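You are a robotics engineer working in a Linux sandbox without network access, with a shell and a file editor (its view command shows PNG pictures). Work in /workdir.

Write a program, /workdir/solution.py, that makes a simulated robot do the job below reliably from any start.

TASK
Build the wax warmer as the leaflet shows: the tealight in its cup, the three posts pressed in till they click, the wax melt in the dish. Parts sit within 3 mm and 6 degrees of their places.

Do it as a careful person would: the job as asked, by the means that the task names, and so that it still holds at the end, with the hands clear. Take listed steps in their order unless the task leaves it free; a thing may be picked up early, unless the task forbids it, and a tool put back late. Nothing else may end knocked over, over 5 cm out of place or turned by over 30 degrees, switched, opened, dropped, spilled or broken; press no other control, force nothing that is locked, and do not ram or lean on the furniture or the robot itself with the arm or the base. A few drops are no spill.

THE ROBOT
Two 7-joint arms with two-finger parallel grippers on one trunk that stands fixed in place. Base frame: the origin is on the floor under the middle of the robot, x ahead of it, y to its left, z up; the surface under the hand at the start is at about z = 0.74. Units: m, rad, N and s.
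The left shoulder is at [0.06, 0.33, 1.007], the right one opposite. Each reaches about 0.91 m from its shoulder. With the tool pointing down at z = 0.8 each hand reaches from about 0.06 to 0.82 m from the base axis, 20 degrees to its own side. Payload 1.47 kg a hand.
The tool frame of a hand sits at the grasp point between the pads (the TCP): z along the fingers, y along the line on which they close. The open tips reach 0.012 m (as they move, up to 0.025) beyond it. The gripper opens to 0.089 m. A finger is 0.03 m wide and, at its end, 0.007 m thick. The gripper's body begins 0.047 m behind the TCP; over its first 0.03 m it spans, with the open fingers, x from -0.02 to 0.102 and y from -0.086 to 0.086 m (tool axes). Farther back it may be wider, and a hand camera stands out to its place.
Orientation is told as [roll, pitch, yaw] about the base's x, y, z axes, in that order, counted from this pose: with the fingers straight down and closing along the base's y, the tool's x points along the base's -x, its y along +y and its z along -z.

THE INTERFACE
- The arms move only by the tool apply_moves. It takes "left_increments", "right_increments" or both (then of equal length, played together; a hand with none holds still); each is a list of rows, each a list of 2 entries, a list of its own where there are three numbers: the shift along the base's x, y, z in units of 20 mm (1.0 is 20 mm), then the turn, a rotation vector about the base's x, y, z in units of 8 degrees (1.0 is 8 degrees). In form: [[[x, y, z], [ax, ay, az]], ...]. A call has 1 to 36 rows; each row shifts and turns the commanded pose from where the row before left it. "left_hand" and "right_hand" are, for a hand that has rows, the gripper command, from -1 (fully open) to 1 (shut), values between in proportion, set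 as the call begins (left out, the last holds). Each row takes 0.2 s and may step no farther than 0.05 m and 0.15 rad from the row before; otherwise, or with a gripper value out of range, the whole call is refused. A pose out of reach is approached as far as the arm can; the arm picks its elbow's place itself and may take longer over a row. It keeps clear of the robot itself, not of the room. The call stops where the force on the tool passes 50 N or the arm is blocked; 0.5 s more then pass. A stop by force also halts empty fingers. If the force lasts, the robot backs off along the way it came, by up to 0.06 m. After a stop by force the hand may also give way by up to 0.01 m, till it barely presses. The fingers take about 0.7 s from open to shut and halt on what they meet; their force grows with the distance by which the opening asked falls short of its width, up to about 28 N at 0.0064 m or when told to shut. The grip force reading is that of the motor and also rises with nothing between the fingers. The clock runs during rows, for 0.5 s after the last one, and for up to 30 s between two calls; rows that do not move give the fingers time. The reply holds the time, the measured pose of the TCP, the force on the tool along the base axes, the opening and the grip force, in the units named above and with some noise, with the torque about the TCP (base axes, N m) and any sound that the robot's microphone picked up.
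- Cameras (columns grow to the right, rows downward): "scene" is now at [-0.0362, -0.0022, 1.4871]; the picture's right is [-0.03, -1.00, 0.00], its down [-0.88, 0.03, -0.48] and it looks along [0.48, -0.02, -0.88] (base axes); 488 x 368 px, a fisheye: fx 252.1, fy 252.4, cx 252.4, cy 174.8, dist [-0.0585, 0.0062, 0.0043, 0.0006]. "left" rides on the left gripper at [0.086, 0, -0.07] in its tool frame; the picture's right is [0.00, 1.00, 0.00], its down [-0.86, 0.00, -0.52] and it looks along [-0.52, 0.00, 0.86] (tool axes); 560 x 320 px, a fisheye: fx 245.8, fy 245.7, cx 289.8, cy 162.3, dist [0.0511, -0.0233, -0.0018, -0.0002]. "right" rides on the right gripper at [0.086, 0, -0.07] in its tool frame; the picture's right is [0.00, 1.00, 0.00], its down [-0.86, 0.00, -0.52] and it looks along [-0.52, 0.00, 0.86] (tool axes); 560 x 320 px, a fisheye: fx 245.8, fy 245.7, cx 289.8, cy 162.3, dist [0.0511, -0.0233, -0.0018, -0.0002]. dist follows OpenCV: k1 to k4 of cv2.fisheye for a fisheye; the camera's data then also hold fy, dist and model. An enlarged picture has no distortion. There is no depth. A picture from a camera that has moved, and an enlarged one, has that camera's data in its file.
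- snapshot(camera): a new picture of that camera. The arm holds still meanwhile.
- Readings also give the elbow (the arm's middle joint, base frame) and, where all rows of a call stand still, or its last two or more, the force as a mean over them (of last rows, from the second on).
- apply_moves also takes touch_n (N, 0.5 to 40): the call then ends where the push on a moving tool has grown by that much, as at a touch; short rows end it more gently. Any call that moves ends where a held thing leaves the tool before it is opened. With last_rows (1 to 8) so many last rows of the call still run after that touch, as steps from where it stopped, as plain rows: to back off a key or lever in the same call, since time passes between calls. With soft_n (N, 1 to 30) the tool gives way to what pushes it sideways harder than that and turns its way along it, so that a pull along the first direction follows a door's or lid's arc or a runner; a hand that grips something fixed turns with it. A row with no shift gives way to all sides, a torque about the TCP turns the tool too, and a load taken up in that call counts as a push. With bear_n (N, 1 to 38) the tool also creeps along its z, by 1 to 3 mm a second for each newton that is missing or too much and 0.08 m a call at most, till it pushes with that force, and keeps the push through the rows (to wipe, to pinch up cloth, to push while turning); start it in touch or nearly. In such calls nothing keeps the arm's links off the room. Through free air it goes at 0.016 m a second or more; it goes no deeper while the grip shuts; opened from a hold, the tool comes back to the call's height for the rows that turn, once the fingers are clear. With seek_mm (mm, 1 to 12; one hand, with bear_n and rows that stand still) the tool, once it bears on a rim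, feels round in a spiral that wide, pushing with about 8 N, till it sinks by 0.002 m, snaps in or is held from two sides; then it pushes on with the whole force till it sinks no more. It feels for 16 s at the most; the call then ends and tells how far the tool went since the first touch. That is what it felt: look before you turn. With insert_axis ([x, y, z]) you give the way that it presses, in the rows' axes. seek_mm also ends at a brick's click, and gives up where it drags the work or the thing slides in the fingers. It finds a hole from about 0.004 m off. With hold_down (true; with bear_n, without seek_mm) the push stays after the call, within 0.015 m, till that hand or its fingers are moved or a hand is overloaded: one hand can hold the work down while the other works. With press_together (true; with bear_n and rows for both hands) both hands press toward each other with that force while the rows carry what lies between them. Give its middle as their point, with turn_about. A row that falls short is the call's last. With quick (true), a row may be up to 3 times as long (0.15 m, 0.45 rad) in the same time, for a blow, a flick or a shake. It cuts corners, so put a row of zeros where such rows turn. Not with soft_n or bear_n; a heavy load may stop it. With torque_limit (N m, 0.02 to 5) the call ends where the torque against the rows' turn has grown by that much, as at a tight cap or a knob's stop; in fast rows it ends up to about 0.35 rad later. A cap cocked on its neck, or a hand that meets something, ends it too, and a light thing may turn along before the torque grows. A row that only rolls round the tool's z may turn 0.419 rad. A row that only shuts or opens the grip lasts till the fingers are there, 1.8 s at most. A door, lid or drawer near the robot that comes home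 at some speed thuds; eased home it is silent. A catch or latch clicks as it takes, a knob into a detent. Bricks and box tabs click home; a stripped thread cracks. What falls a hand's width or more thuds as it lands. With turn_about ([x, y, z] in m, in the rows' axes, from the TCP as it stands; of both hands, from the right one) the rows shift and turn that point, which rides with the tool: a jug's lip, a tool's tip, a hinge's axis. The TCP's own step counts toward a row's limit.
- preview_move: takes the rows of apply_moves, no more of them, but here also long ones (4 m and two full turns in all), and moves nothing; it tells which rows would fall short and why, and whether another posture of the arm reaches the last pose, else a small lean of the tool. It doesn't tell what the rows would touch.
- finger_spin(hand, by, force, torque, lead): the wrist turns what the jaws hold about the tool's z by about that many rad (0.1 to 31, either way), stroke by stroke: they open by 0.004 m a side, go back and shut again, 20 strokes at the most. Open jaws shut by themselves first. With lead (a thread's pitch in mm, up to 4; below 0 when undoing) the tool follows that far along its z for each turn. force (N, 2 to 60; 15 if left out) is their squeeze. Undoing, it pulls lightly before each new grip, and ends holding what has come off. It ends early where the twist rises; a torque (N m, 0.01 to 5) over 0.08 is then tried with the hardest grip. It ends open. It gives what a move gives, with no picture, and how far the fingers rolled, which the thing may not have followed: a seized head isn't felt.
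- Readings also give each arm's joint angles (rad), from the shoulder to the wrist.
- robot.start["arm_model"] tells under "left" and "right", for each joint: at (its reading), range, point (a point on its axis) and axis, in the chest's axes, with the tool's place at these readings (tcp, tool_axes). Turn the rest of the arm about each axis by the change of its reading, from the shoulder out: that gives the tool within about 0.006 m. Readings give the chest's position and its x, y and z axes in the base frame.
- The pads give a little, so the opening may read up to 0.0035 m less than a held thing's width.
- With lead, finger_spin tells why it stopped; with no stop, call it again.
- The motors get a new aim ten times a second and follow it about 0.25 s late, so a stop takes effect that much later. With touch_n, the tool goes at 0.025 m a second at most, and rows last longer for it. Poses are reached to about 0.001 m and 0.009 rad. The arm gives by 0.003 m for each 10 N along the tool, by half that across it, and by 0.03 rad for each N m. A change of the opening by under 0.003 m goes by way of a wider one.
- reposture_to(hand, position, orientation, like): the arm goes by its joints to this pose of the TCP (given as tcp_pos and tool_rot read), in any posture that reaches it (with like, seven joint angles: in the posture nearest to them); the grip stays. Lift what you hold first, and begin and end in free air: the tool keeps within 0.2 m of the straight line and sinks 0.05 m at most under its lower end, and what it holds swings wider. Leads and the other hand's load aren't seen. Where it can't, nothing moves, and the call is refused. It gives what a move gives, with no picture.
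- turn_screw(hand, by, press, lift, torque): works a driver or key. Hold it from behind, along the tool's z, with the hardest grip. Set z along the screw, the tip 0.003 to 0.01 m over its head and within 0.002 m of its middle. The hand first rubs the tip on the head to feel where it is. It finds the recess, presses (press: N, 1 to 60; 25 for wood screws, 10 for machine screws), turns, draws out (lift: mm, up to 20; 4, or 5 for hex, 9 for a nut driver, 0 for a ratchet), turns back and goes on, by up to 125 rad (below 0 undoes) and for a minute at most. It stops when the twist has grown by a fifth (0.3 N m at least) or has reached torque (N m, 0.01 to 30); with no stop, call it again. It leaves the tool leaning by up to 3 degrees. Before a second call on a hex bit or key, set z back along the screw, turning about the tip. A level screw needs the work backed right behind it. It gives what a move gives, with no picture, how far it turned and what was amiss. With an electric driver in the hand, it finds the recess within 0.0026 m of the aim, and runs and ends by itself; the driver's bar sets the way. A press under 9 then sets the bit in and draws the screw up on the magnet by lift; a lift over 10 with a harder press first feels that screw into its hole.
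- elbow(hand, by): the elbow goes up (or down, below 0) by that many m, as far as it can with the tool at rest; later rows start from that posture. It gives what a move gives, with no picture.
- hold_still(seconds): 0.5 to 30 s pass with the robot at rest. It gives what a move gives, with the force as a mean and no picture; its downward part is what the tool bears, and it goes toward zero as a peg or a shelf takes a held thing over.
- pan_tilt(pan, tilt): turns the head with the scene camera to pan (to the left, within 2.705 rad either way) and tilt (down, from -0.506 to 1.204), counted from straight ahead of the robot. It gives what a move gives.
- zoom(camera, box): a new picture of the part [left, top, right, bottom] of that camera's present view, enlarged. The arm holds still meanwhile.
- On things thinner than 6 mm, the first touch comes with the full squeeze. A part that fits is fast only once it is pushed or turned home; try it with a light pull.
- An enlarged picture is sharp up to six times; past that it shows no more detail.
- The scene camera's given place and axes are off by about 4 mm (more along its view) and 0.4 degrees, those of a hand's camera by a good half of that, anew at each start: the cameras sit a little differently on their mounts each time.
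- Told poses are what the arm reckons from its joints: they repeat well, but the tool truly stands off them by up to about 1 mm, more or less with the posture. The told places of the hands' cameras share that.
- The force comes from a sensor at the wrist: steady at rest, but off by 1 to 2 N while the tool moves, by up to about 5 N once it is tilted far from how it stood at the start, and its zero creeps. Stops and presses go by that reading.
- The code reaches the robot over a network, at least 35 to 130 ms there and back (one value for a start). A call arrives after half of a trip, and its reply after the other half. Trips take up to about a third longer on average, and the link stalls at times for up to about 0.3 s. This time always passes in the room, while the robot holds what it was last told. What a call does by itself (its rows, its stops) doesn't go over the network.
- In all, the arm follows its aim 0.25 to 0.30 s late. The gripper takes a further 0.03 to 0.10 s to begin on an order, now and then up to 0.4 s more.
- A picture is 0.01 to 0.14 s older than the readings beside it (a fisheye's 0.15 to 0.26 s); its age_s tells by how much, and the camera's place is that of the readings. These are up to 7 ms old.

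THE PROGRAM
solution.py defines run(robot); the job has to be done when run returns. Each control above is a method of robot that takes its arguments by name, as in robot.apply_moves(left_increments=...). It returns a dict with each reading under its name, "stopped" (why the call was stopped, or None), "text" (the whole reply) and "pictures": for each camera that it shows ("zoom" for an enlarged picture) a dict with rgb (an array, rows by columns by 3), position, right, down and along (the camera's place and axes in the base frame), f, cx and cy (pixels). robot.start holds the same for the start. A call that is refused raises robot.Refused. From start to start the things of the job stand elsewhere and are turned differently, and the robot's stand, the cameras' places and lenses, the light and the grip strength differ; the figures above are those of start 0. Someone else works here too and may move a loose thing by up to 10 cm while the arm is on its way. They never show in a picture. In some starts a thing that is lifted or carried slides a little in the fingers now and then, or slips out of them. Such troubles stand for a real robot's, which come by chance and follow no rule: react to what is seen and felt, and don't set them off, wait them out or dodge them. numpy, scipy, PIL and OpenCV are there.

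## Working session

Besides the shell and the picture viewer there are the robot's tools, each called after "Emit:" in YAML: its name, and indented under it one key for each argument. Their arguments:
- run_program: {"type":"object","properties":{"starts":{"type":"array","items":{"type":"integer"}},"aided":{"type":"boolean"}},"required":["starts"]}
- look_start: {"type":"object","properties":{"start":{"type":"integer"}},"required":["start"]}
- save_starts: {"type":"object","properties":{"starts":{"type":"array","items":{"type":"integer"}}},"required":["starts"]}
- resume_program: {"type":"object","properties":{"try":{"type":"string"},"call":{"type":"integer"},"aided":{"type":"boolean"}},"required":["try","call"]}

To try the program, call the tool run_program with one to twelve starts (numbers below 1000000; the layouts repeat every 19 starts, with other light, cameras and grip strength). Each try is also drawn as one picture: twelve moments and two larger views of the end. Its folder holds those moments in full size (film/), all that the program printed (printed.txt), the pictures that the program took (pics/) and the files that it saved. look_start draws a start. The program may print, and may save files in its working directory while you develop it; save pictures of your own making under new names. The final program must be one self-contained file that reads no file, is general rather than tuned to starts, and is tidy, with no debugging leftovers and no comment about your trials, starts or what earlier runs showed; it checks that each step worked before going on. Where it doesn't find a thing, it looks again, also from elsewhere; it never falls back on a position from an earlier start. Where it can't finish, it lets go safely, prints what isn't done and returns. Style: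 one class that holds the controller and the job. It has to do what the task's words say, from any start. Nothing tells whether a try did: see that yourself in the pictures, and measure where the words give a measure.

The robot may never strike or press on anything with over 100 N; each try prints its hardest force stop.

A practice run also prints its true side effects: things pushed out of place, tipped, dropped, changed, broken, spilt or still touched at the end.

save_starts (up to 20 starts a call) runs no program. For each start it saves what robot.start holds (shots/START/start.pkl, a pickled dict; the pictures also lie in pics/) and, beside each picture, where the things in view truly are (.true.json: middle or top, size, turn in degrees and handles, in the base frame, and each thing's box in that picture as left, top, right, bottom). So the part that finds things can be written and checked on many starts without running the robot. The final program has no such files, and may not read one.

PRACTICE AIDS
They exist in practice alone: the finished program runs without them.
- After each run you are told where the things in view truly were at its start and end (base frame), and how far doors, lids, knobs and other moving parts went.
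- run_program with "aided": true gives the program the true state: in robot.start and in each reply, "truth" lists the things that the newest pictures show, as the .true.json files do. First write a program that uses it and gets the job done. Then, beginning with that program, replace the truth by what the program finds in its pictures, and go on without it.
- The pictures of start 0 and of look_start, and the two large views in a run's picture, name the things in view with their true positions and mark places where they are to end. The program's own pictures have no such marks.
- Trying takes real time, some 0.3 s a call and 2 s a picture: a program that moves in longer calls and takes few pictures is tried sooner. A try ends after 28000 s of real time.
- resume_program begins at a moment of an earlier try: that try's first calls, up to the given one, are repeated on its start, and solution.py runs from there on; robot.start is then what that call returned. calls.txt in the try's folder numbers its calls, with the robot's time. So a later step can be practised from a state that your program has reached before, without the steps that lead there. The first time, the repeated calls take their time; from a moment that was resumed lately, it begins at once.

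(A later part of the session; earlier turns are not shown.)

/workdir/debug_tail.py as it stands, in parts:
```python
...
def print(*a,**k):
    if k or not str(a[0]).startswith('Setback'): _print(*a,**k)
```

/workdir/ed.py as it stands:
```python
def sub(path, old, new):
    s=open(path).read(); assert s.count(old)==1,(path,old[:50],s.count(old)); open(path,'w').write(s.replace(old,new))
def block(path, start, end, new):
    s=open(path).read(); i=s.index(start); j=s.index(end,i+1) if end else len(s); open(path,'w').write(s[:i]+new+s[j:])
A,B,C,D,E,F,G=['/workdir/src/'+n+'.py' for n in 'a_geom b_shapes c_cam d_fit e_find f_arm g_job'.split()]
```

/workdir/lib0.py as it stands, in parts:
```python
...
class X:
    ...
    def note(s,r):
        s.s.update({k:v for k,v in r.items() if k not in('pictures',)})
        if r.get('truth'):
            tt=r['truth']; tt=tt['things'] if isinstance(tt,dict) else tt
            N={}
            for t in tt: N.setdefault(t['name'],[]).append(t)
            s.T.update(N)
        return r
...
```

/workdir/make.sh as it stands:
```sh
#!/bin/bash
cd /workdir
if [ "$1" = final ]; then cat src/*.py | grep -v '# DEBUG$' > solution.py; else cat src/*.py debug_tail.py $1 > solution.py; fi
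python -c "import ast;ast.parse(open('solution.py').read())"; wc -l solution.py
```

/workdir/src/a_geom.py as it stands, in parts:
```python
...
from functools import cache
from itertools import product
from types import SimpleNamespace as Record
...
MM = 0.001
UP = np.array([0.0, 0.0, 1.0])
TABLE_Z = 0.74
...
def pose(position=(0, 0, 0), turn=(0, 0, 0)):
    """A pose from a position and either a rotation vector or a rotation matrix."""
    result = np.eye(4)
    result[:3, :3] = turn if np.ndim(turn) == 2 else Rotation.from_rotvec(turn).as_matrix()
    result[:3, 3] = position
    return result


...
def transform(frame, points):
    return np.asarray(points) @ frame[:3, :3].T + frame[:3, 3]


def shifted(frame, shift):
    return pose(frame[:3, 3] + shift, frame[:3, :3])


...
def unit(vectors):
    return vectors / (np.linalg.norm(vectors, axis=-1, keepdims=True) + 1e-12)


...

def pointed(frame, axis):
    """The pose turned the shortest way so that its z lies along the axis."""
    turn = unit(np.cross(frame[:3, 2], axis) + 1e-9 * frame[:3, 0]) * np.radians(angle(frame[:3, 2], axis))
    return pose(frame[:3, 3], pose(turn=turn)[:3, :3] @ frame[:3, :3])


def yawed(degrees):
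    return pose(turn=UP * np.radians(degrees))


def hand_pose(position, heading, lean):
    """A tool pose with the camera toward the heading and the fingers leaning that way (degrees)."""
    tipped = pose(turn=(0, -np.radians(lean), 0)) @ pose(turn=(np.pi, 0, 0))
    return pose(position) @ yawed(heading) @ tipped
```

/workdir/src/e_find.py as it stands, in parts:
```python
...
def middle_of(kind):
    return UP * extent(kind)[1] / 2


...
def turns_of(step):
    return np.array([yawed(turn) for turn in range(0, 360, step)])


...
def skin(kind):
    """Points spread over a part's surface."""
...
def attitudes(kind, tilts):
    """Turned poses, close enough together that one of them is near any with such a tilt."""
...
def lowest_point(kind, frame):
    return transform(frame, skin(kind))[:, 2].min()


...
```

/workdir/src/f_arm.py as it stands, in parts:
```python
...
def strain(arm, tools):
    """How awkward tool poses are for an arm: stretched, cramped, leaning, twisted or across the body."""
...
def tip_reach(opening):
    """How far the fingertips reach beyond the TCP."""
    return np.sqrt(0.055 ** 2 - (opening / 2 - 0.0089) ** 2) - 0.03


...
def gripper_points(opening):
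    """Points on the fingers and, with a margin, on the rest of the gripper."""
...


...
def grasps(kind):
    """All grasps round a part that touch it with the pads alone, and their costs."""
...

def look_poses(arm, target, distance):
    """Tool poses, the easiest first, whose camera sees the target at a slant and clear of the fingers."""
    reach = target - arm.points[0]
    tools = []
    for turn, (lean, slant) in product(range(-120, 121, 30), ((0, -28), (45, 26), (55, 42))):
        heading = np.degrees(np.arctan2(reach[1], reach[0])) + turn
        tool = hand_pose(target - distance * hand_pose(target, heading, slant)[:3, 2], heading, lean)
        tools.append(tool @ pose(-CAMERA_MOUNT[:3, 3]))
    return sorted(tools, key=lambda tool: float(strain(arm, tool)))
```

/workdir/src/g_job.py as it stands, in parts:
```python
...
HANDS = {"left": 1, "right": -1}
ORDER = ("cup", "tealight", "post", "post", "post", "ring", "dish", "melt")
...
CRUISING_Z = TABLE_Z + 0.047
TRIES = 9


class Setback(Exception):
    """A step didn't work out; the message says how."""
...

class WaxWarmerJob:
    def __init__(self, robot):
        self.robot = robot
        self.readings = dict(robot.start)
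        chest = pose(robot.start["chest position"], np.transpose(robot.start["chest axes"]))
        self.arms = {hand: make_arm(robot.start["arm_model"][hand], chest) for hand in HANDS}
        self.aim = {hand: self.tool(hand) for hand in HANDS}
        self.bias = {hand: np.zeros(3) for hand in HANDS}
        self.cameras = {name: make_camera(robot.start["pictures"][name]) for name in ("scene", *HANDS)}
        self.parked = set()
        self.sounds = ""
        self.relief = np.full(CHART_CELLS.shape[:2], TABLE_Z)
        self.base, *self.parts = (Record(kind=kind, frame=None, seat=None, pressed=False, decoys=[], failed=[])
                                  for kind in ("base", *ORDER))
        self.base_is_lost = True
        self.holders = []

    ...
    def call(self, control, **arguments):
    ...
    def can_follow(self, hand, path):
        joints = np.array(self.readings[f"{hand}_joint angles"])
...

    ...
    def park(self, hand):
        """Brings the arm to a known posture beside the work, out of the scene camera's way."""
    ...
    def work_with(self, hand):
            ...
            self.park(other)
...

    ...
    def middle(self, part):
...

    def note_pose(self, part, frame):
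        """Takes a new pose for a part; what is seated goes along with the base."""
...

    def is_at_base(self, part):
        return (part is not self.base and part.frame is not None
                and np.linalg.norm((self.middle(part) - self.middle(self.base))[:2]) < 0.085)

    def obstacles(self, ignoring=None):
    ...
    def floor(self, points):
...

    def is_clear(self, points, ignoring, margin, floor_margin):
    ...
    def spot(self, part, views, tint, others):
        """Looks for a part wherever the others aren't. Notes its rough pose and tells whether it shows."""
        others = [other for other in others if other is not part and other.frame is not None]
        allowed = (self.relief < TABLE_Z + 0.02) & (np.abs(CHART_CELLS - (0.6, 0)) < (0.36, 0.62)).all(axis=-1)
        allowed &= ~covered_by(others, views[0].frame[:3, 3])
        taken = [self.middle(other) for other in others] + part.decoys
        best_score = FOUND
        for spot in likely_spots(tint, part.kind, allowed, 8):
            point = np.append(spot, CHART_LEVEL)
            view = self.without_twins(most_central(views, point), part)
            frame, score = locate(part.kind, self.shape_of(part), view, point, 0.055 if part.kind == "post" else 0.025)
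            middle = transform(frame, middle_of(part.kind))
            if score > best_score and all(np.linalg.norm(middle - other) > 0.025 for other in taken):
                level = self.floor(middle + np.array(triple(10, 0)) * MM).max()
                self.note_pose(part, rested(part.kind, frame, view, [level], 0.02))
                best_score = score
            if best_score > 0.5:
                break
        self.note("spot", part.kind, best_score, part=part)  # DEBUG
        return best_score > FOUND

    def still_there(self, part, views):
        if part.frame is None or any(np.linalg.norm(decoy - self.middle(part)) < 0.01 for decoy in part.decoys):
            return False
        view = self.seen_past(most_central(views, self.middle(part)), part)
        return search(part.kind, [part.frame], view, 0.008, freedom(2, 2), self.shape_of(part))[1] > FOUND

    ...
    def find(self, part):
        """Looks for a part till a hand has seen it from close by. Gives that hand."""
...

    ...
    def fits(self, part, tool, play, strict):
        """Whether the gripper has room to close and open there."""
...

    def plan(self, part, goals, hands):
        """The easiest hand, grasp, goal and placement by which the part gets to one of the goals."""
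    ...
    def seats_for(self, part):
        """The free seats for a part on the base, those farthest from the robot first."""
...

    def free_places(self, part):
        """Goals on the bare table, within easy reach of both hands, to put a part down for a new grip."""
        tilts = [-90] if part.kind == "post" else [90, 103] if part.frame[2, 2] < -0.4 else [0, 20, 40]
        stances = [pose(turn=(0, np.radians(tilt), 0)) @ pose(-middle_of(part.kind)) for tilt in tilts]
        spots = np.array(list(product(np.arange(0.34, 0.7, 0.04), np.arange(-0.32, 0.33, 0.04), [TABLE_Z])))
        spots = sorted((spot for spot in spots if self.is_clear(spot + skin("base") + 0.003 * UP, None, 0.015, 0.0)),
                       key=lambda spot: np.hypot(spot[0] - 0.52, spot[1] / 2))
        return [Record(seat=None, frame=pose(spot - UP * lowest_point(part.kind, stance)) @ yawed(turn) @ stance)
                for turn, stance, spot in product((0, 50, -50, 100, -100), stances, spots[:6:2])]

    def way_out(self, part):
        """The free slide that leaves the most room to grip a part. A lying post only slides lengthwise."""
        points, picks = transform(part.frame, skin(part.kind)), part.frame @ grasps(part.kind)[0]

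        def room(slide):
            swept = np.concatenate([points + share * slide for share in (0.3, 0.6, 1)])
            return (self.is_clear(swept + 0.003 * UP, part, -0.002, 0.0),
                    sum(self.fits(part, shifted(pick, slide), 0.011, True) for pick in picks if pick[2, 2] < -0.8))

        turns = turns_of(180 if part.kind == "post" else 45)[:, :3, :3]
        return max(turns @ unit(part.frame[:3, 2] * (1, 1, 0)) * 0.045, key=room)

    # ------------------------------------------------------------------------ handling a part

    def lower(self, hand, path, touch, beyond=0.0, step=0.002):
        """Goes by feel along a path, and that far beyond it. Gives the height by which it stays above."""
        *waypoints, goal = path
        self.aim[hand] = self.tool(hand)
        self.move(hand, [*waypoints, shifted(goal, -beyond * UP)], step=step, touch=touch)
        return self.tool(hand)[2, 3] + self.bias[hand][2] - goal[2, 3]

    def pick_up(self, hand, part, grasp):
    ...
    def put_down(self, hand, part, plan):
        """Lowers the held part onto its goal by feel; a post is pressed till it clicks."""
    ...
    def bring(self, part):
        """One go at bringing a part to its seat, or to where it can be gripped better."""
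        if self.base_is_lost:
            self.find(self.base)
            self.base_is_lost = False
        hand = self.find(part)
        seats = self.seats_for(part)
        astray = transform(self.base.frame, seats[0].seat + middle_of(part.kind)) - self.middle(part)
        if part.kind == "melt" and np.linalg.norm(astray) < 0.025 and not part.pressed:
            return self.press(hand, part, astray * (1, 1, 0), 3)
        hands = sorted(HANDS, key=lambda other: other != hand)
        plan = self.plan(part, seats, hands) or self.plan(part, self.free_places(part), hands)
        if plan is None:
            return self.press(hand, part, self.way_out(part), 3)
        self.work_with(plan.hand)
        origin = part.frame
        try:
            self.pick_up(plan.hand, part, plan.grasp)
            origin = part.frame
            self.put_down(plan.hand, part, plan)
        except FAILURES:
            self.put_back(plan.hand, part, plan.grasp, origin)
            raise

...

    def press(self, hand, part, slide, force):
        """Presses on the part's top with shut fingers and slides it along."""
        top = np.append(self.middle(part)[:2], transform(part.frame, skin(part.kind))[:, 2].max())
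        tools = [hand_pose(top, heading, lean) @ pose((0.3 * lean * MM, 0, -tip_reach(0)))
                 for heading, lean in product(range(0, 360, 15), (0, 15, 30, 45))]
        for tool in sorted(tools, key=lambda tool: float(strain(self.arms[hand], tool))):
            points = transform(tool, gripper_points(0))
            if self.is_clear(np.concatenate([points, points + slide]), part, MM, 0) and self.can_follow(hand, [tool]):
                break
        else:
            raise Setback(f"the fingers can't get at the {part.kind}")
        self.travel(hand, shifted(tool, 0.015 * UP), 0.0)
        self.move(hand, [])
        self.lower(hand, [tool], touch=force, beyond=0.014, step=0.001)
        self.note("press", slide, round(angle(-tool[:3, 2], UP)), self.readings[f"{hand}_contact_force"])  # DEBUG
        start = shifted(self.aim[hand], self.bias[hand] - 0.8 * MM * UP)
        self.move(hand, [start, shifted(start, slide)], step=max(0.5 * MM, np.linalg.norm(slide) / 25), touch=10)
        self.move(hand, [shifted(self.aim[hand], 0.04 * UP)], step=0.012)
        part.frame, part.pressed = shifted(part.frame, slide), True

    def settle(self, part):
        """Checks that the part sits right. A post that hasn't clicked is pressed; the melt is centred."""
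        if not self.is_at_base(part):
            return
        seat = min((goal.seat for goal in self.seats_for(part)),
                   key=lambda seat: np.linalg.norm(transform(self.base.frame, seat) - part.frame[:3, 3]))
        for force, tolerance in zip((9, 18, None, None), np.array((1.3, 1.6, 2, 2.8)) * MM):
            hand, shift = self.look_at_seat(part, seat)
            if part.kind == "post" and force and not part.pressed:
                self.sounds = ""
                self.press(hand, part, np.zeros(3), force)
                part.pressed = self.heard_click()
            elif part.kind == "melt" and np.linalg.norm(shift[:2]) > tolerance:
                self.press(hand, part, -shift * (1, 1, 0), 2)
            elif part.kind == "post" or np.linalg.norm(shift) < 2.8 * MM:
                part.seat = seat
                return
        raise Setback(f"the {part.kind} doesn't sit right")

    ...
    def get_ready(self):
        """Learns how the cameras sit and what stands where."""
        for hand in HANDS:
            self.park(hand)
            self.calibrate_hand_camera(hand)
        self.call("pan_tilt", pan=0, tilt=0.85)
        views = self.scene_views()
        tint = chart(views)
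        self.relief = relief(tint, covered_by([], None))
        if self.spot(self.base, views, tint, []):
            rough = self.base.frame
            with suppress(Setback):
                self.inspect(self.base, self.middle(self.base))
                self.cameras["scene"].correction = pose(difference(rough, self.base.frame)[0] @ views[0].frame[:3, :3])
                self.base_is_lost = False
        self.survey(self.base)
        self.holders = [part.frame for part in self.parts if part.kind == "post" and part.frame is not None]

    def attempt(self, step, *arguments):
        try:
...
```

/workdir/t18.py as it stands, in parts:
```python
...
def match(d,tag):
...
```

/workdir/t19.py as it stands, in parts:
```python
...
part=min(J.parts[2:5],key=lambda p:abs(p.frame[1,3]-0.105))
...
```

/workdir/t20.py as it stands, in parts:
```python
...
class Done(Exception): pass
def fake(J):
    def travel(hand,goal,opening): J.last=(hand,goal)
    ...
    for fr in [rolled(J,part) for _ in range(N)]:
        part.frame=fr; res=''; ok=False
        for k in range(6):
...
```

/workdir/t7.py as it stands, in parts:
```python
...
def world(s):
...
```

View /workdir/pics/m.png

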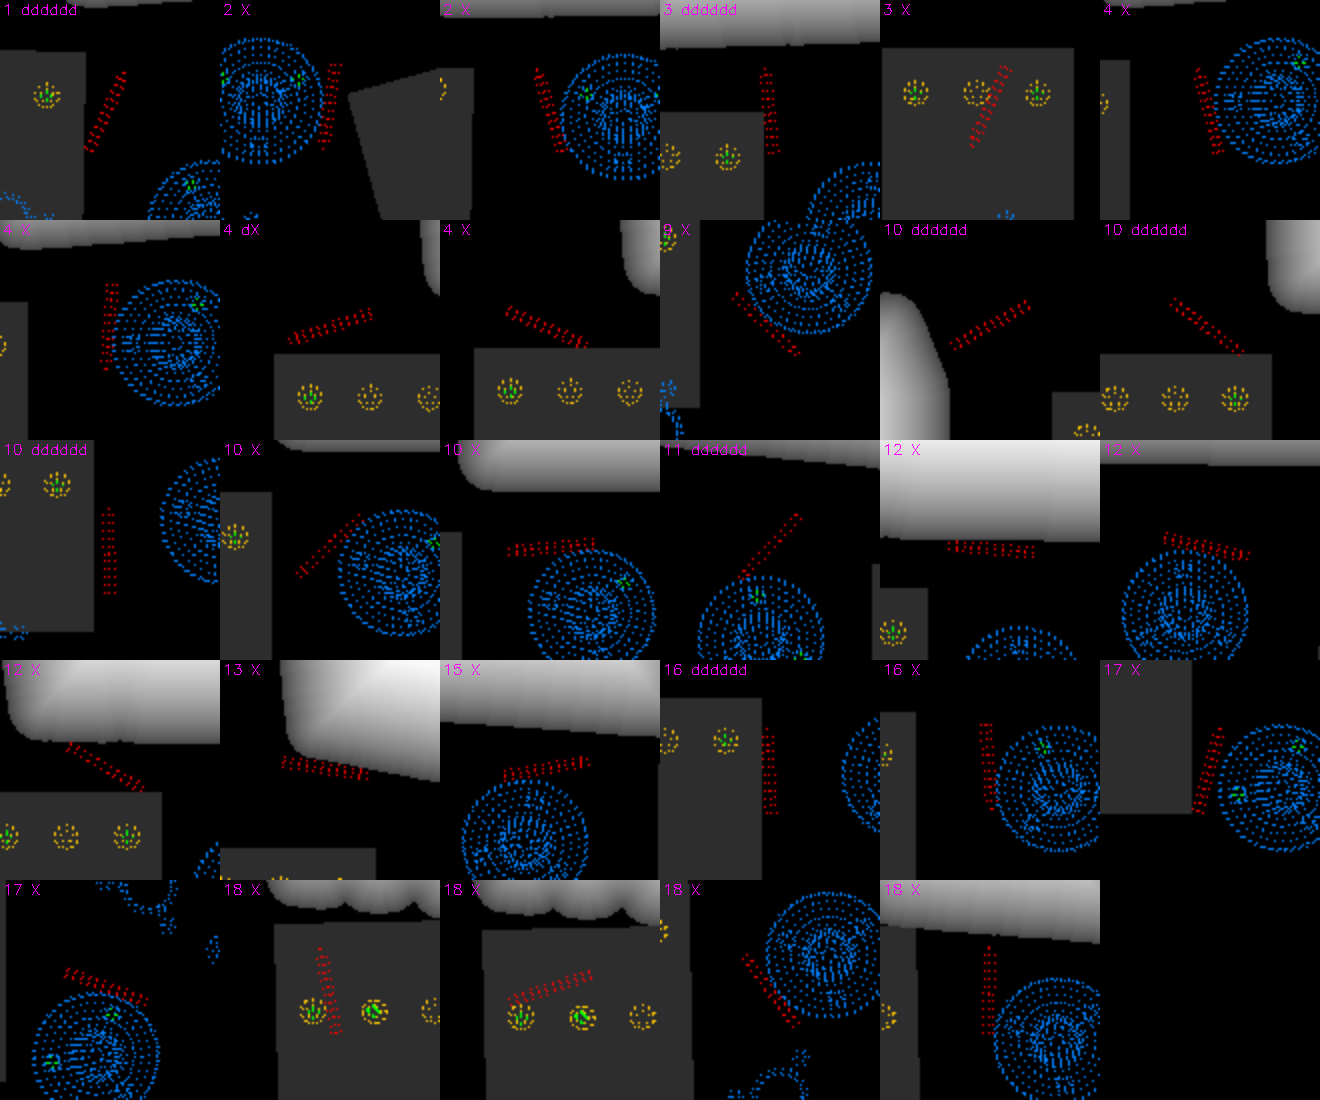

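```bash
cd /workdir && cp -r src old/src_037 && grep -h -A3 -E ' press \[' runs/03[12]_*/log.txt runs/02*/log.txt | grep -E ' press \[' | grep -v -E 'press \[0\. 0\. 0\.\]' | awk '{print}' | grep -E '0\.0[2-4]' | head; echo; grep -h DROP runs/032_*/log.txt | cut -c1-150 | head -20; cat h_drop.py
```

```text
404s c137 press [0.045 0.    0.   ] 0 [-0.4, 0.0, 0.0]
502s c179 press [0.045 0.    0.   ] 0 [-0.8, 0.3, 0.0]
165s c68 press [-0.037 -0.026  0.   ] 45 [-0.1, -0.3, -0.2]
282s c106 press [0.012 0.043 0.   ] 0 [-0.4, 0.7, 0.7]
311s c118 press [0.009 0.044 0.   ] 0 [-0.1, 0.1, 0.3]
407s c150 press [0.038 0.025 0.   ] 0 [-0.3, 0.2, -0.2]
468s c170 press [-0.042  0.017  0.   ] 15 [0.0, -0.1, 0.5]
556s c205 press [-0.036  0.026  0.   ] 0 [-0.6, -0.3, 0.6]

171s c94 DROP post 5 15 []
273s c144 DROP post 10 14 []
384s c204 DROP post 13 14 [(array([30.,  9., 34.]), 91)]
186s c96 DROP post 2 15 []
293s c147 DROP post 7 8 [(array([ -5., 116.,  14.]), 90)]
564s c258 DROP post 12 22 []
175s c94 DROP post 7 15 []
332s c145 DROP post 1 12 []
422s c194 DROP post 3 16 [(array([77., 63., 10.]), 98)]
185s c92 DROP post 12 15 []
775s c215 DROP post 6 14 []
892s c274 DROP post 2 17 []
183s c93 DROP post 10 14 []
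355s c163 DROP post 7 18 [(array([ 16., 100.,  22.]), 80)]
470s c222 DROP post 2 9 [(array([ 19., 106.,  14.]), 90)]
167s c94 DROP post 7 11 [(array([75., 25., 22.]), 65)]
431s c182 DROP post 4 16 []
532s c232 DROP post 5 20 [(array([ 10., 119.,  13.]), 90)]
import os,re as _re
_rng=np.random.default_rng()
PLAN=dict(tealight=None)
_DROPPED=set()
_carry=WaxWarmerJob.carry; _move=WaxWarmerJob.move
def _carry2(self,hand,part,grasp,place):
    self._drop=part if id(part) not in _DROPPED and part.kind in PLAN else None
    try: _carry(self,hand,part,grasp,place)
    finally: self._drop=None
def _move2(self,hand,path,step=0.04,opening=None,touch=None):
    part=getattr(self,'_drop',None)
    if part is None or len(path)<3: return _move(self,hand,path,step,opening,touch)
    _DROPPED.add(id(part)); self._drop=None; SHARE=PLAN[part.kind]
    P=[self.aim[hand],*steps_along([self.aim[hand]]+[shifted(g,-self.bias[hand]) for g in path],step)]
    n=int(np.clip(len(P)-_rng.integers(1,5) if SHARE is None else _rng.uniform(*SHARE)*len(P),1,len(P)-1))
    _move(self,hand,[shifted(g,self.bias[hand]) for g in P[:n]],step+0.001)
    _move(self,hand,[shifted(g,self.bias[hand]) for g in P[n:n+3]],step+0.001,opening=self.opening(hand)+0.008)
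    self.call('snapshot',camera='scene'); self.call('snapshot',camera=hand)
    b=self.base.frame[:3,3]
    self.note('DROP',part.kind,n,len(P),[(np.round((t['centre']-b)*1000),t['tilt']) for t in self.readings.get('truth',[]) if _NAMES.get(t['name'])==part.kind and (part.kind!='post' or t['tilt']>2)])
    raise Setback('drop')
WaxWarmerJob.carry=_carry2; WaxWarmerJob.move=_move2
```

```bash
cd /workdir && python - <<'P'
from ed import *
block(G,'    def way_out(self, part):','    # ------------------------------------------------------------------------ handling a part','''    def can_slide(self, points, slide, part, margin):
        return all(self.is_clear(points + share * slide, part, margin, 0.0)
                   for share in np.linspace(0, 1, int(np.linalg.norm(slide) / 0.012) + 2))

    def ways_out(self, part):
        """A part's free slides, first those that leave the most ways to grip it. A post only slides lengthwise."""
        def merit(slide):
            picks = shifted(part.frame, slide) @ grasps(part.kind)[0]
            picks = picks[np.isfinite([strain(arm, picks) for arm in self.arms.values()]).any(axis=0)]
            room = sum(self.fits(part, pick, 0.011, True) for pick in picks)
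            return min(room, 12), -np.linalg.norm(self.middle(part) + slide - HANDY_SPOT)

        ways = turns_of(180 if part.kind == "post" else 45)[:, :3, :3] @ unit(part.frame[:3, 2] * (1, 1, 0))
        points = transform(part.frame, skin(part.kind)) + 0.003 * UP
        slides = [way * length for way, length in product(ways, (0.02, 0.045, 0.07, 0.1))]
        return sorted((slide for slide in slides if self.can_slide(points, slide, part, -0.002)), key=merit)[::-1]

    def pressing_pose(self, hand, part, slide):
        """The easiest tool pose in which shut fingers have room to press on a part and slide it, or None."""
        for top, aside in product(top_points(part.kind, part.frame), (0, 4, -4)):
            tools = np.array([hand_pose(top, heading, lean) @ pose((0.3 * lean * MM, aside * MM, -tip_reach(0)))
                              for heading, lean in product(range(0, 360, 15), (0, 15, 30, 45))])
            efforts = strain(self.arms[hand], tools)
            for tool in tools[np.argsort(efforts)[:np.isfinite(efforts).sum()]]:
                if (self.can_slide(transform(tool, gripper_points(0)), slide, part, MM)
                        and self.can_follow(hand, [tool, shifted(tool, slide)])):
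                    return tool
        return None

''')
block(G,'''        top = np.append(self.middle(part)[:2], transform''','''        self.travel(hand, shifted(tool, 0.015 * UP), 0.0)''','''        for slide, hand in product(slides, hands):
            tool = self.pressing_pose(hand, part, slide)
            if tool is not None:
                break
        else:
            raise Setback(f"the fingers can't get at the {part.kind}")
        self.work_with(hand)
''')
sub(G,'''    def press(self, hand, part, slide, force):
        """Presses on the part's top with shut fingers and slides it along."""''','''    def press(self, hands, part, slides, force):
        """Presses on the part's top with shut fingers and takes it along the first slide that a hand can do."""''')
sub(G,'self.press(hand, part, astray * (1, 1, 0), 3)','self.press([hand], part, [astray * (1, 1, 0)], 3)')
sub(G,'self.press(hand, part, self.way_out(part), 3)','self.press(hands, part, self.ways_out(part), 3)')
sub(G,'self.press(hand, part, np.zeros(3), force)','self.press([hand], part, [np.zeros(3)], force)')
sub(G,'self.press(hand, part, -shift * (1, 1, 0), 2)','self.press([hand], part, [-shift * (1, 1, 0)], 2)')
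sub(G,'''key=lambda spot: np.hypot(spot[0] - 0.52, spot[1] / 2))''','''key=lambda spot: np.linalg.norm((spot - HANDY_SPOT) * (1, 0.5, 0)))''')
sub(G,'''TRIES = 9
''','''HANDY_SPOT = np.array([0.52, 0.0, TABLE_Z])  # where both hands reach with ease
TRIES = 9
''')
sub(F,'''def look_poses(''','''def top_points(kind, frame):
    """Where a fingertip may press on a part: above its middle, or anywhere along a lying post."""
    if kind == "post" and abs(frame[2, 2]) < 0.6:
        return [transform(frame, UP * height * MM) + 0.005 * UP for height in (40, 60, 20, 73, 5)]
    return [np.append(transform(frame, middle_of(kind))[:2], transform(frame, skin(kind))[:, 2].max())]


def look_poses(''')
P
(python t20.py 1 0 1 2 3 4 5 6 7 8 > o1 2>&1 &) ; timeout 560 python t20.py 1 9 10 11 12 13 14 15 16 17 18 > o2 2>&1; sleep 5; cat o1 o2 | grep -v -E '^(plan|press|spot)' | cut -c1-250; python t21.py o1 o2
```

```text
0 S r r r r S S S r S 4s
1 S dS S S r r r S dr S 6s
2 S dS S S S ddr S S S dS 23s
3 S r S S r S dS r S dS 9s
4 r dr S r S S ddS r dddddd[0.809 0.147][-0.32  0.95] dddddd[0.802 0.126][-0.4  -0.92] 26s
5 S S S r S r S S S r 7s
6 S S S S S S r S S r 7s
7 S S r S S S dS S S S 8s
8 S S S S S S S S S r 5s
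stuck 2 of 90
9 r S S dS r S S S dS S 8s
10 r dddddd[0.848 0.315][-0.48  0.88] dddddd[0.808 0.122][-0.6 -0.8] S dS S dddddd[0.727 0.003][-0.68  0.73] r ddS dddddd[0.653 0.047][ 0.99 -0.12] 27s
11 S S r r S S r dddddd[ 0.706 -0.037][-0.73  0.69] S r 11s
12 X[ 0.722 -0.05 ][0.08 1.  ] S S r S S dS S S X[0.706 0.065][-0.51 -0.86] 9s
13 S dr S S r S S r dr dr 6s
14 S r S S S S S S S S 7s
15 S ddr r S S S S r r S 11s
16 ddS S S dddddd[ 0.722 -0.062][-1.   -0.07] r S r S S S 66s
17 dr S dS S r S r dr S S 20s
18 dr X[0.766 0.241][-0.32  0.95] dS r ddS r r ddr S S 22s
stuck 9 of 100
```

View /workdir/pics/m.png

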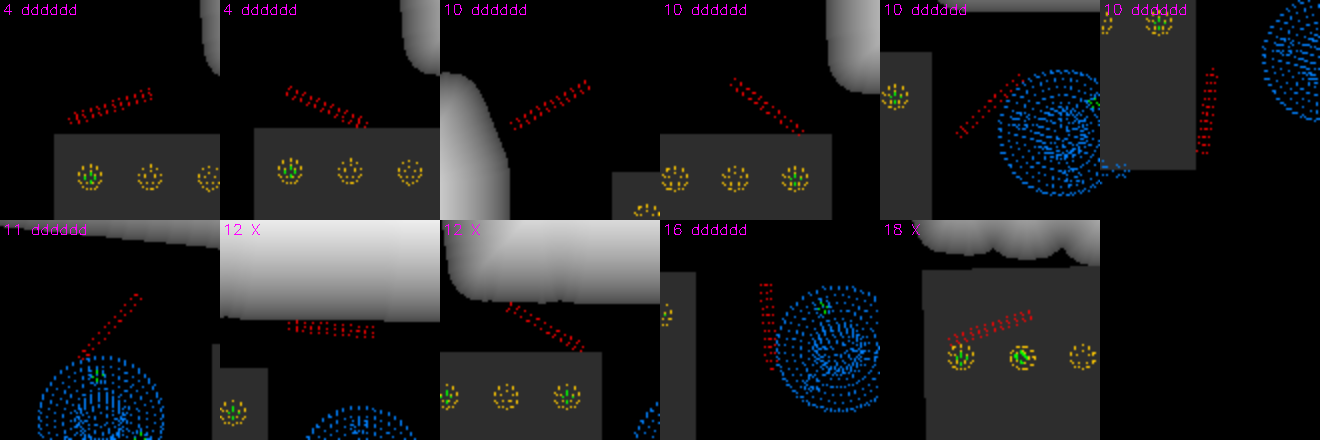

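```bash
cd /workdir && cat > t22.py <<'P'
import sys,re; files=sys.argv[1:]; sys.argv=sys.argv[:1]+['0']
from t20 import *
for l in (l for f in files for l in open(f)):
    if not re.match(r'\d+ ',l): continue
    s=int(l.split()[0])
    for m in re.finditer(r'(\w+)\[(.*?)\]\[(.*?)\]',l):
        c=np.array(m[2].split(),float); a=np.array(m[3].split(),float)
        J=world(s); idx=2+s%3; fake(J)
        for p in J.parts[:idx]: p.seat=J.seats_for(p)[0].seat
        J.note_pose(J.base,J.base.frame); part=J.parts[idx]
        fr=pointed(pose((*c,0.745)),unit(np.append(a,0)))@pose(-middle_of('post'))
        fr=shifted(fr,UP*(np.median(J.floor(transform(fr,skin('post'))))-lowest_point('post',fr))); part.frame=fr
        print('==',s,c,a)
        for it in range(2):
            picks=part.frame@grasps('post')[0]; picks=picks[picks[:,2,2]<-0.2]
            fit=np.array([J.fits(part,p,0.011,False) for p in picks])
            out=[]
            for h in HANDS:
                st=np.isfinite(strain(J.arms[h],picks))
                cf=np.array([f and J.can_follow(h,[shifted(p,0.05*UP),p]) for p,f in zip(picks,fit)])
                out+=[h,'strain',(fit&st).sum(),'follow',cf.sum(),'both',(cf&st).sum()]
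            print('  ',J.middle(part)[:2].round(3),'fit',fit.sum(),*out)
            try: J.press(list(HANDS),part,J.ways_out(part),3)
            except Setback: break
P
python t22.py o1 o2 | grep -v '^press'
```

```text
== 4 [0.809 0.147] [-0.32  0.95]
   [0.809 0.147] fit 10 left strain 0 follow 0 both 0 right strain 0 follow 0 both 0
   [0.823 0.104] fit 15 left strain 0 follow 0 both 0 right strain 0 follow 0 both 0
== 4 [0.802 0.126] [-0.4  -0.92]
   [0.802 0.126] fit 0 left strain 0 follow 0 both 0 right strain 0 follow 0 both 0
   [0.81  0.144] fit 0 left strain 0 follow 0 both 0 right strain 0 follow 0 both 0
== 10 [0.848 0.315] [-0.48  0.88]
   [0.848 0.315] fit 12 left strain 0 follow 0 both 0 right strain 0 follow 0 both 0
   [0.882 0.254] fit 28 left strain 0 follow 0 both 0 right strain 0 follow 0 both 0
== 10 [0.808 0.122] [-0.6 -0.8]
   [0.808 0.122] fit 0 left strain 0 follow 0 both 0 right strain 0 follow 0 both 0
== 10 [0.727 0.003] [-0.68  0.73]
   [0.727 0.003] fit 0 left strain 0 follow 0 both 0 right strain 0 follow 0 both 0
   [0.713 0.018] fit 0 left strain 0 follow 0 both 0 right strain 0 follow 0 both 0
== 10 [0.653 0.047] [ 0.99 -0.12]
   [0.653 0.047] fit 0 left strain 0 follow 0 both 0 right strain 0 follow 0 both 0
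   [0.633 0.049] fit 0 left strain 0 follow 0 both 0 right strain 0 follow 0 both 0
== 11 [ 0.706 -0.037] [-0.73  0.69]
   [ 0.706 -0.037] fit 0 left strain 0 follow 0 both 0 right strain 0 follow 0 both 0
   [ 0.721 -0.051] fit 0 left strain 0 follow 0 both 0 right strain 0 follow 0 both 0
== 12 [ 0.722 -0.05 ] [0.08 1.  ]
   [ 0.722 -0.05 ] fit 0 left strain 0 follow 0 both 0 right strain 0 follow 0 both 0
== 12 [0.706 0.065] [-0.51 -0.86]
   [0.706 0.065] fit 0 left strain 0 follow 0 both 0 right strain 0 follow 0 both 0
== 16 [ 0.722 -0.062] [-1.   -0.07]
   [ 0.722 -0.062] fit 0 left strain 0 follow 0 both 0 right strain 0 follow 0 both 0
   [ 0.702 -0.063] fit 0 left strain 0 follow 0 both 0 right strain 0 follow 0 both 0
== 18 [0.766 0.241] [-0.32  0.95]
   [0.766 0.241] fit 1 left strain 0 follow 0 both 0 right strain 0 follow 0 both 0
```

```bash
cd /workdir && python - <<'P'
from ed import *
block(G,'    def can_slide(self','    def pressing_pose(','''    def can_slide(self, points, slide, part, margin):
        return all(self.is_clear(points + share * slide, part, margin, 0.0)
                   for share in np.linspace(0, 1, int(np.linalg.norm(slide) / 0.012) + 2))

    def ways_out(self, part):
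        """A part's free slides, first those that leave room to grip it. A post only slides about lengthwise."""
        def drawback(slide):
            picks = shifted(part.frame, slide) @ grasps(part.kind)[0]
            picks = picks[np.isfinite([strain(arm, picks) for arm in self.arms.values()]).any(axis=0)]
            roomy = list(islice((pick for pick in picks if self.fits(part, pick, 0.011, True)), 12))
            return -len(roomy), np.linalg.norm(self.middle(part) + slide - HANDY_SPOT)

        turns = (-12, 0, 12, 168, 180, 192) if part.kind == "post" else range(0, 360, 45)
        slides = [transform(yawed(turn), length * unit(part.frame[:3, 2] * (1, 1, 0)))
                  for turn, length in product(turns, (0.02, 0.045, 0.07, 0.1)) if turn % 180 == 0 or length < 0.05]
        points = transform(part.frame, skin(part.kind)) + 0.003 * UP
        return sorted((slide for slide in slides if self.can_slide(points + 0.4 * slide, 0.6 * slide, part, -0.002)),
                      key=drawback)

''')
sub(A,'from itertools import product','from itertools import islice, product')
P
(python t20.py 1 0 1 2 3 4 5 6 7 8 > o1 2>&1 &) ; timeout 560 python t20.py 1 9 10 11 12 13 14 15 16 17 18 > o2 2>&1; sleep 5; cat o1 o2 | grep -v -E '^(plan|press|spot)' | cut -c1-250
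cat >> t19.py <<'P'
from t20 import fake
fake(J)
for it in range(3):
    if J.plan(part,J.seats_for(part),list(HANDS)) or J.plan(part,J.free_places(part),list(HANDS)): print('ok'); break
    print([s.round(3) for s in J.ways_out(part)]); J.press(list(HANDS),part,J.ways_out(part),3); print(J.middle(part))
P
python t19.py | tail -6 | cut -c1-300
```

```text
0 S r r r r S S S r S 4s
1 S dS S S r r r S dr S 8s
2 S dS S S S dr S S S dS 13s
3 S r S S r S dS r S dS 10s
4 r dr S r S S dS r dS dddddd[0.802 0.126][-0.4  -0.92] 16s
5 S S S r S r S S S r 7s
6 S S S S S S r S S r 7s
7 S S r S S S dS S S S 7s
8 S S S S S S S S S r 4s
stuck 1 of 90
9 r S S dS r S S S dS S 9s
10 r dddS dddddd[0.808 0.122][-0.6 -0.8] S dS S ddS r dddS dr 18s
11 S S r r S S r dr S r 8s
12 X[ 0.722 -0.05 ][0.08 1.  ] S S r S S dS S S X[0.706 0.065][-0.51 -0.86] 10s
13 S dr S S r S S r dr dr 7s
14 S r S S S S S S S S 8s
15 S dddddd[0.673 0.018][ 0.17 -0.99] r S S S S r r S 12s
16 dr S S ddS r S r S S S 10s
17 dS S dS S r S r dr S S 8s
18 dr X[0.766 0.241][-0.32  0.95] dS r dS r r ddr S S 24s
stuck 5 of 100
[array([-0.011,  0.017,  0.   ]), array([-0.007,  0.019,  0.   ])]
[ 0.8054 -0.026   0.745 ]
[array([ 0.007, -0.019,  0.   ]), array([ 0.011, -0.017,  0.   ])]
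[ 0.8122 -0.0448  0.745 ]
[array([-0.014,  0.014,  0.   ]), array([-0.007,  0.019,  0.   ]), array([ 0.007, -0.019,  0.   ])]
[ 0.7983 -0.0304  0.745 ]
```

```bash
cd /workdir && python - <<'P'
from ed import *
block(G,'    def ways_out(self','    # ------------------------------------------------------------------------ handling a part','''    def ways_out(self, part):
        """A part's free slides, first those to a new place with room to grip it."""
        def drawback(slide):
            picks, end = shifted(part.frame, slide) @ grasps(part.kind)[0], self.middle(part) + slide
            picks = picks[np.isfinite([strain(arm, picks) for arm in self.arms.values()]).any(axis=0)]
            roomy = list(islice((pick for pick in picks if self.fits(part, pick, 0.011, True)), 12))
            return is_near(end, part.stuck_at, 0.012), -len(roomy), np.linalg.norm(end - HANDY_SPOT)

        turns = (-12, 0, 12, 90, 168, 180, 192, 270) if part.kind == "post" else range(0, 360, 45)
        slides = [transform(yawed(turn), length * unit(part.frame[:3, 2] * (1, 1, 0)))
                  for turn, length in product(turns, (0.02, 0.04, 0.07, 0.1)) if turn % 180 == 0 or length < 0.05]
        points = transform(part.frame, skin(part.kind)) + 0.003 * UP
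        return sorted((slide for slide in slides if self.can_slide(points + 0.4 * slide, 0.6 * slide, part, -0.002)),
                      key=drawback)

    def pressing_pose(self, hand, part, slide):
        """The easiest tool pose in which shut fingers have room to get at a part and slide it, or None."""
        for contact, aside in product(fingertip_places(part.kind, part.frame, slide), (0, 4, -4)):
            tools = np.array([hand_pose(contact, heading, lean) @ pose((0.3 * lean * MM, aside * MM, -tip_reach(0)))
                              for heading, lean in product(range(0, 360, 15), (0, 15, 30, 45))])
            efforts = strain(self.arms[hand], tools)
            for tool in tools[np.argsort(efforts)[:np.isfinite(efforts).sum()]]:
                points = transform(tool, gripper_points(0))
                if (self.can_slide(points, slide, part, MM) and self.is_clear(points + 0.004 * UP, None, 0.0, 0.0)
                        and self.can_follow(hand, [tool, shifted(tool, slide)])):
                    return tool
        return None

''')
block(F,'def top_points(','def look_poses(','''def fingertip_places(kind, frame, slide):
    """Where a fingertip may go to slide a part: on its top, or beside a lying post that is to roll."""
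    if kind != "post" or abs(frame[2, 2]) > 0.6:
        return [np.append(transform(frame, middle_of(kind))[:2], transform(frame, skin(kind))[:, 2].max())]
    rolls = abs(unit(slide) @ frame[:3, 2]) < 0.5
    offsets = [-gap * unit(slide) for gap in (0.014, 0.022)] if rolls else [0.005 * UP]
    return [transform(frame, UP * height * MM) + offset for height, offset in product((40, 60, 20, 73, 5), offsets)]


''')
sub(A,'''def pointed(''','''def is_near(point, places, reach):
    return any(np.linalg.norm(point - place) < reach for place in places)


def pointed(''')
sub(G,'''            if score > best_score and all(np.linalg.norm(middle - other) > 0.025 for other in taken):''','''            if score > best_score and not is_near(middle, taken, 0.025):''')
sub(G,'''any(np.linalg.norm(decoy - self.middle(part)) < 0.01 for decoy in part.decoys):''','''is_near(self.middle(part), part.decoys, 0.01):''')
sub(G,'''        self.base, *self.parts = (Record(kind=kind, frame=None, seat=None, pressed=False, decoys=[], failed=[])
                                  for kind in ("base", *ORDER))''','''        self.base, *self.parts = (make_part(kind) for kind in ("base", *ORDER))''')
sub(G,'''class WaxWarmerJob:''','''def make_part(kind):
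    """What is known of a part, also where it was sought in vain, which grips failed and where it was stuck."""
    return Record(kind=kind, frame=None, seat=None, pressed=False, decoys=[], failed=[], stuck_at=[])


class WaxWarmerJob:''')
sub(G,'''        if plan is None:
            return self.press(''','''        if plan is None:
            part.stuck_at.append(self.middle(part))
            return self.press(''')
sub(G,'''        self.holders = [part.frame for part in self.parts if part.kind == "post" and part.frame is not None]
''','''        self.holders = [part.frame for part in self.parts if part.kind == "post" and part.frame is not None]
        self.parts.sort(key=lambda part: (ORDER.index(part.kind), self.way_to_base(part)))
''')
sub(G,'''    def is_at_base(self, part):
        return (part is not self.base and part.frame is not None
                and np.linalg.norm((self.middle(part) - self.middle(self.base))[:2]) < 0.085)
''','''    def way_to_base(self, part):
        if part.frame is None or self.base.frame is None:
            return np.inf
        return np.linalg.norm((self.middle(part) - self.middle(self.base))[:2])

    def is_at_base(self, part):
        return part is not self.base and self.way_to_base(part) < 0.085
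''')
sub('t20.py',"part.frame=fr; res=''","part.frame=fr; part.stuck_at=[]; res=''")
sub('t19.py',"    print([s.round(3)","    part.stuck_at.append(J.middle(part)); print([s.round(3)")
P
python t19.py | tail -6 | cut -c1-300
(python t20.py 1 0 1 2 3 4 5 6 7 8 > o1 2>&1 &) ; timeout 520 python t20.py 1 9 10 11 12 13 14 15 16 17 18 > o2 2>&1; sleep 5; cat o1 o2 | grep -v -E '^(plan|press|spot)' | cut -c1-250
```

```text
left 28 [(np.float64(11.2), False), (np.float64(8.4), False), (np.float64(6.8), False), (np.float64(5.4), False), (np.float64(6.1), False), (np.float64(9.7), False), (np.float64(7.6), False), (np.float64(7.9), False), (np.float64(5.3), False), (np.float64(4.4), False), (np.float64(5.5), False), (np.
right 76 [(np.float64(8.5), False), (np.float64(7.9), False), (np.float64(7.1), False), (np.float64(6.1), False), (np.float64(4.9), False), (np.float64(6.9), False), (np.float64(4.3), False), (np.float64(4.4), False), (np.float64(7.2), False), (np.float64(4.2), False), (np.float64(4.8), False), (np.
0
[array([-0.034, -0.021,  0.   ]), array([-0.017, -0.011,  0.   ]), array([-0.011,  0.017,  0.   ]), array([-0.007,  0.019,  0.   ])]
[ 0.7821 -0.0642  0.745 ]
ok
0 S r r r r S S S r S 4s
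1 S dS S S r r r S dr S 8s
2 S dS S S S dS S S S dS 10s
3 S r S S r S dr r S dS 10s
4 r dr S r S S dr r dS dddddd[0.802 0.126][-0.4  -0.92] 21s
5 S S S r S r S S S r 4s
6 S S S S S S r S S r 4s
7 S S r S S S dS S S S 6s
8 S S S S S S S S S r 4s
stuck 1 of 90
9 r S S dS r S S S dS S 19s
10 r dr dddS S dS S dr r dddddd[ 0.767 -0.028][-0.09  1.  ] dr 21s
11 S S r r S S r dr S r 7s
12 X[ 0.722 -0.05 ][0.08 1.  ] S S r S S dS S S X[0.706 0.065][-0.51 -0.86] 9s
13 S dr S S r S S r dr dr 5s
14 S r S S S S S S S S 5s
15 S dddddS r S S S S r r S 9s
16 dr S S dS r S r S S S 18s
17 dr S dS S r S r dS S S 16s
18 dr X[0.766 0.241][-0.32  0.95] dS r dS r r dr S S 35s
stuck 4 of 100
```

```bash
cd /workdir && cat > h_stuck.py <<'P'
_rng=np.random.default_rng()
_install=WaxWarmerJob.install
def _lying(self):
    self.call('snapshot',camera='scene')
    return [(t['centre'],t['yaw'],t['tilt']) for t in self.readings.get('truth',[]) if t['name']=='brass post' and t['tilt']>2]
def _setup(J,part):
    J.find(part); home=part.frame; t0=_time.time()
    while _time.time()-t0<400:
        c=J.base.frame[:3,3]+(J.holders[1][:3,3]-J.base.frame[:3,3])*_rng.uniform(0,1)+_rng.normal(0,0.06,3)
        fr=pose(c)@yawed(_rng.uniform(0,360))@next(attitudes('post',[90])); fl=J.floor(transform(fr,skin('post')))
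        if fl.max()>0.752 or np.ptp(fl)>0.001: continue
        fr=shifted(fr,UP*(fl.max()-lowest_point('post',fr)))
        free=lambda f: J.is_clear(transform(f,skin('post'))+MM*UP,part,0,0)
        d=np.cross(fr[:3,2],UP)*_rng.choice([-1,1])*0.002
        n=next((k for k in range(20) if not free(shifted(fr,k*d))),0)
        if n<10: continue
        part.frame=shifted(fr,(n-1)*d)
        picks=part.frame@grasps('post')[0]; picks=picks[np.isfinite([strain(a,picks) for a in J.arms.values()]).any(axis=0)]
        stuck=not any(J.fits(part,p,0.011,False) for p in picks)
        part.frame=home
        if not stuck: continue
        plan=J.plan(part,[Record(seat=None,frame=fr)],list(HANDS))
        if plan is None: continue
        J.work_with(plan.hand); J.pick_up(plan.hand,part,plan.grasp); J.put_down(plan.hand,part,plan)
        part.frame=fr
        J.attempt(J.press,list(HANDS),part,[d*(n+3)],3)
        for h in HANDS: J.park(h)
        J.note('STUCK aim',transform(shifted(fr,(n-1)*d),middle_of('post')),'from',transform(fr,middle_of('post')),_lying(J)); return
def _inst2(self,part):
    if part.kind!='post': return part.kind in('cup','tealight')
    self.attempt(_setup,self,part)
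    ok=_install(self,part); self.note('RESULT',ok); return ok
WaxWarmerJob.install=_inst2
_press=WaxWarmerJob.press
def _press2(self,hands,part,slides,force):
    m=self.middle(part); _press(self,hands,part,slides,force)
    if abs(part.frame[2,2])<0.6:
        for h in HANDS: self.park(h)
        self.note('SLID from',m,'axis',part.frame[:2,2],'aim',self.middle(part),'true',_lying(self))
WaxWarmerJob.press=_press2
P
./make.sh h_stuck.py
```

```text
1671 solution.py
```

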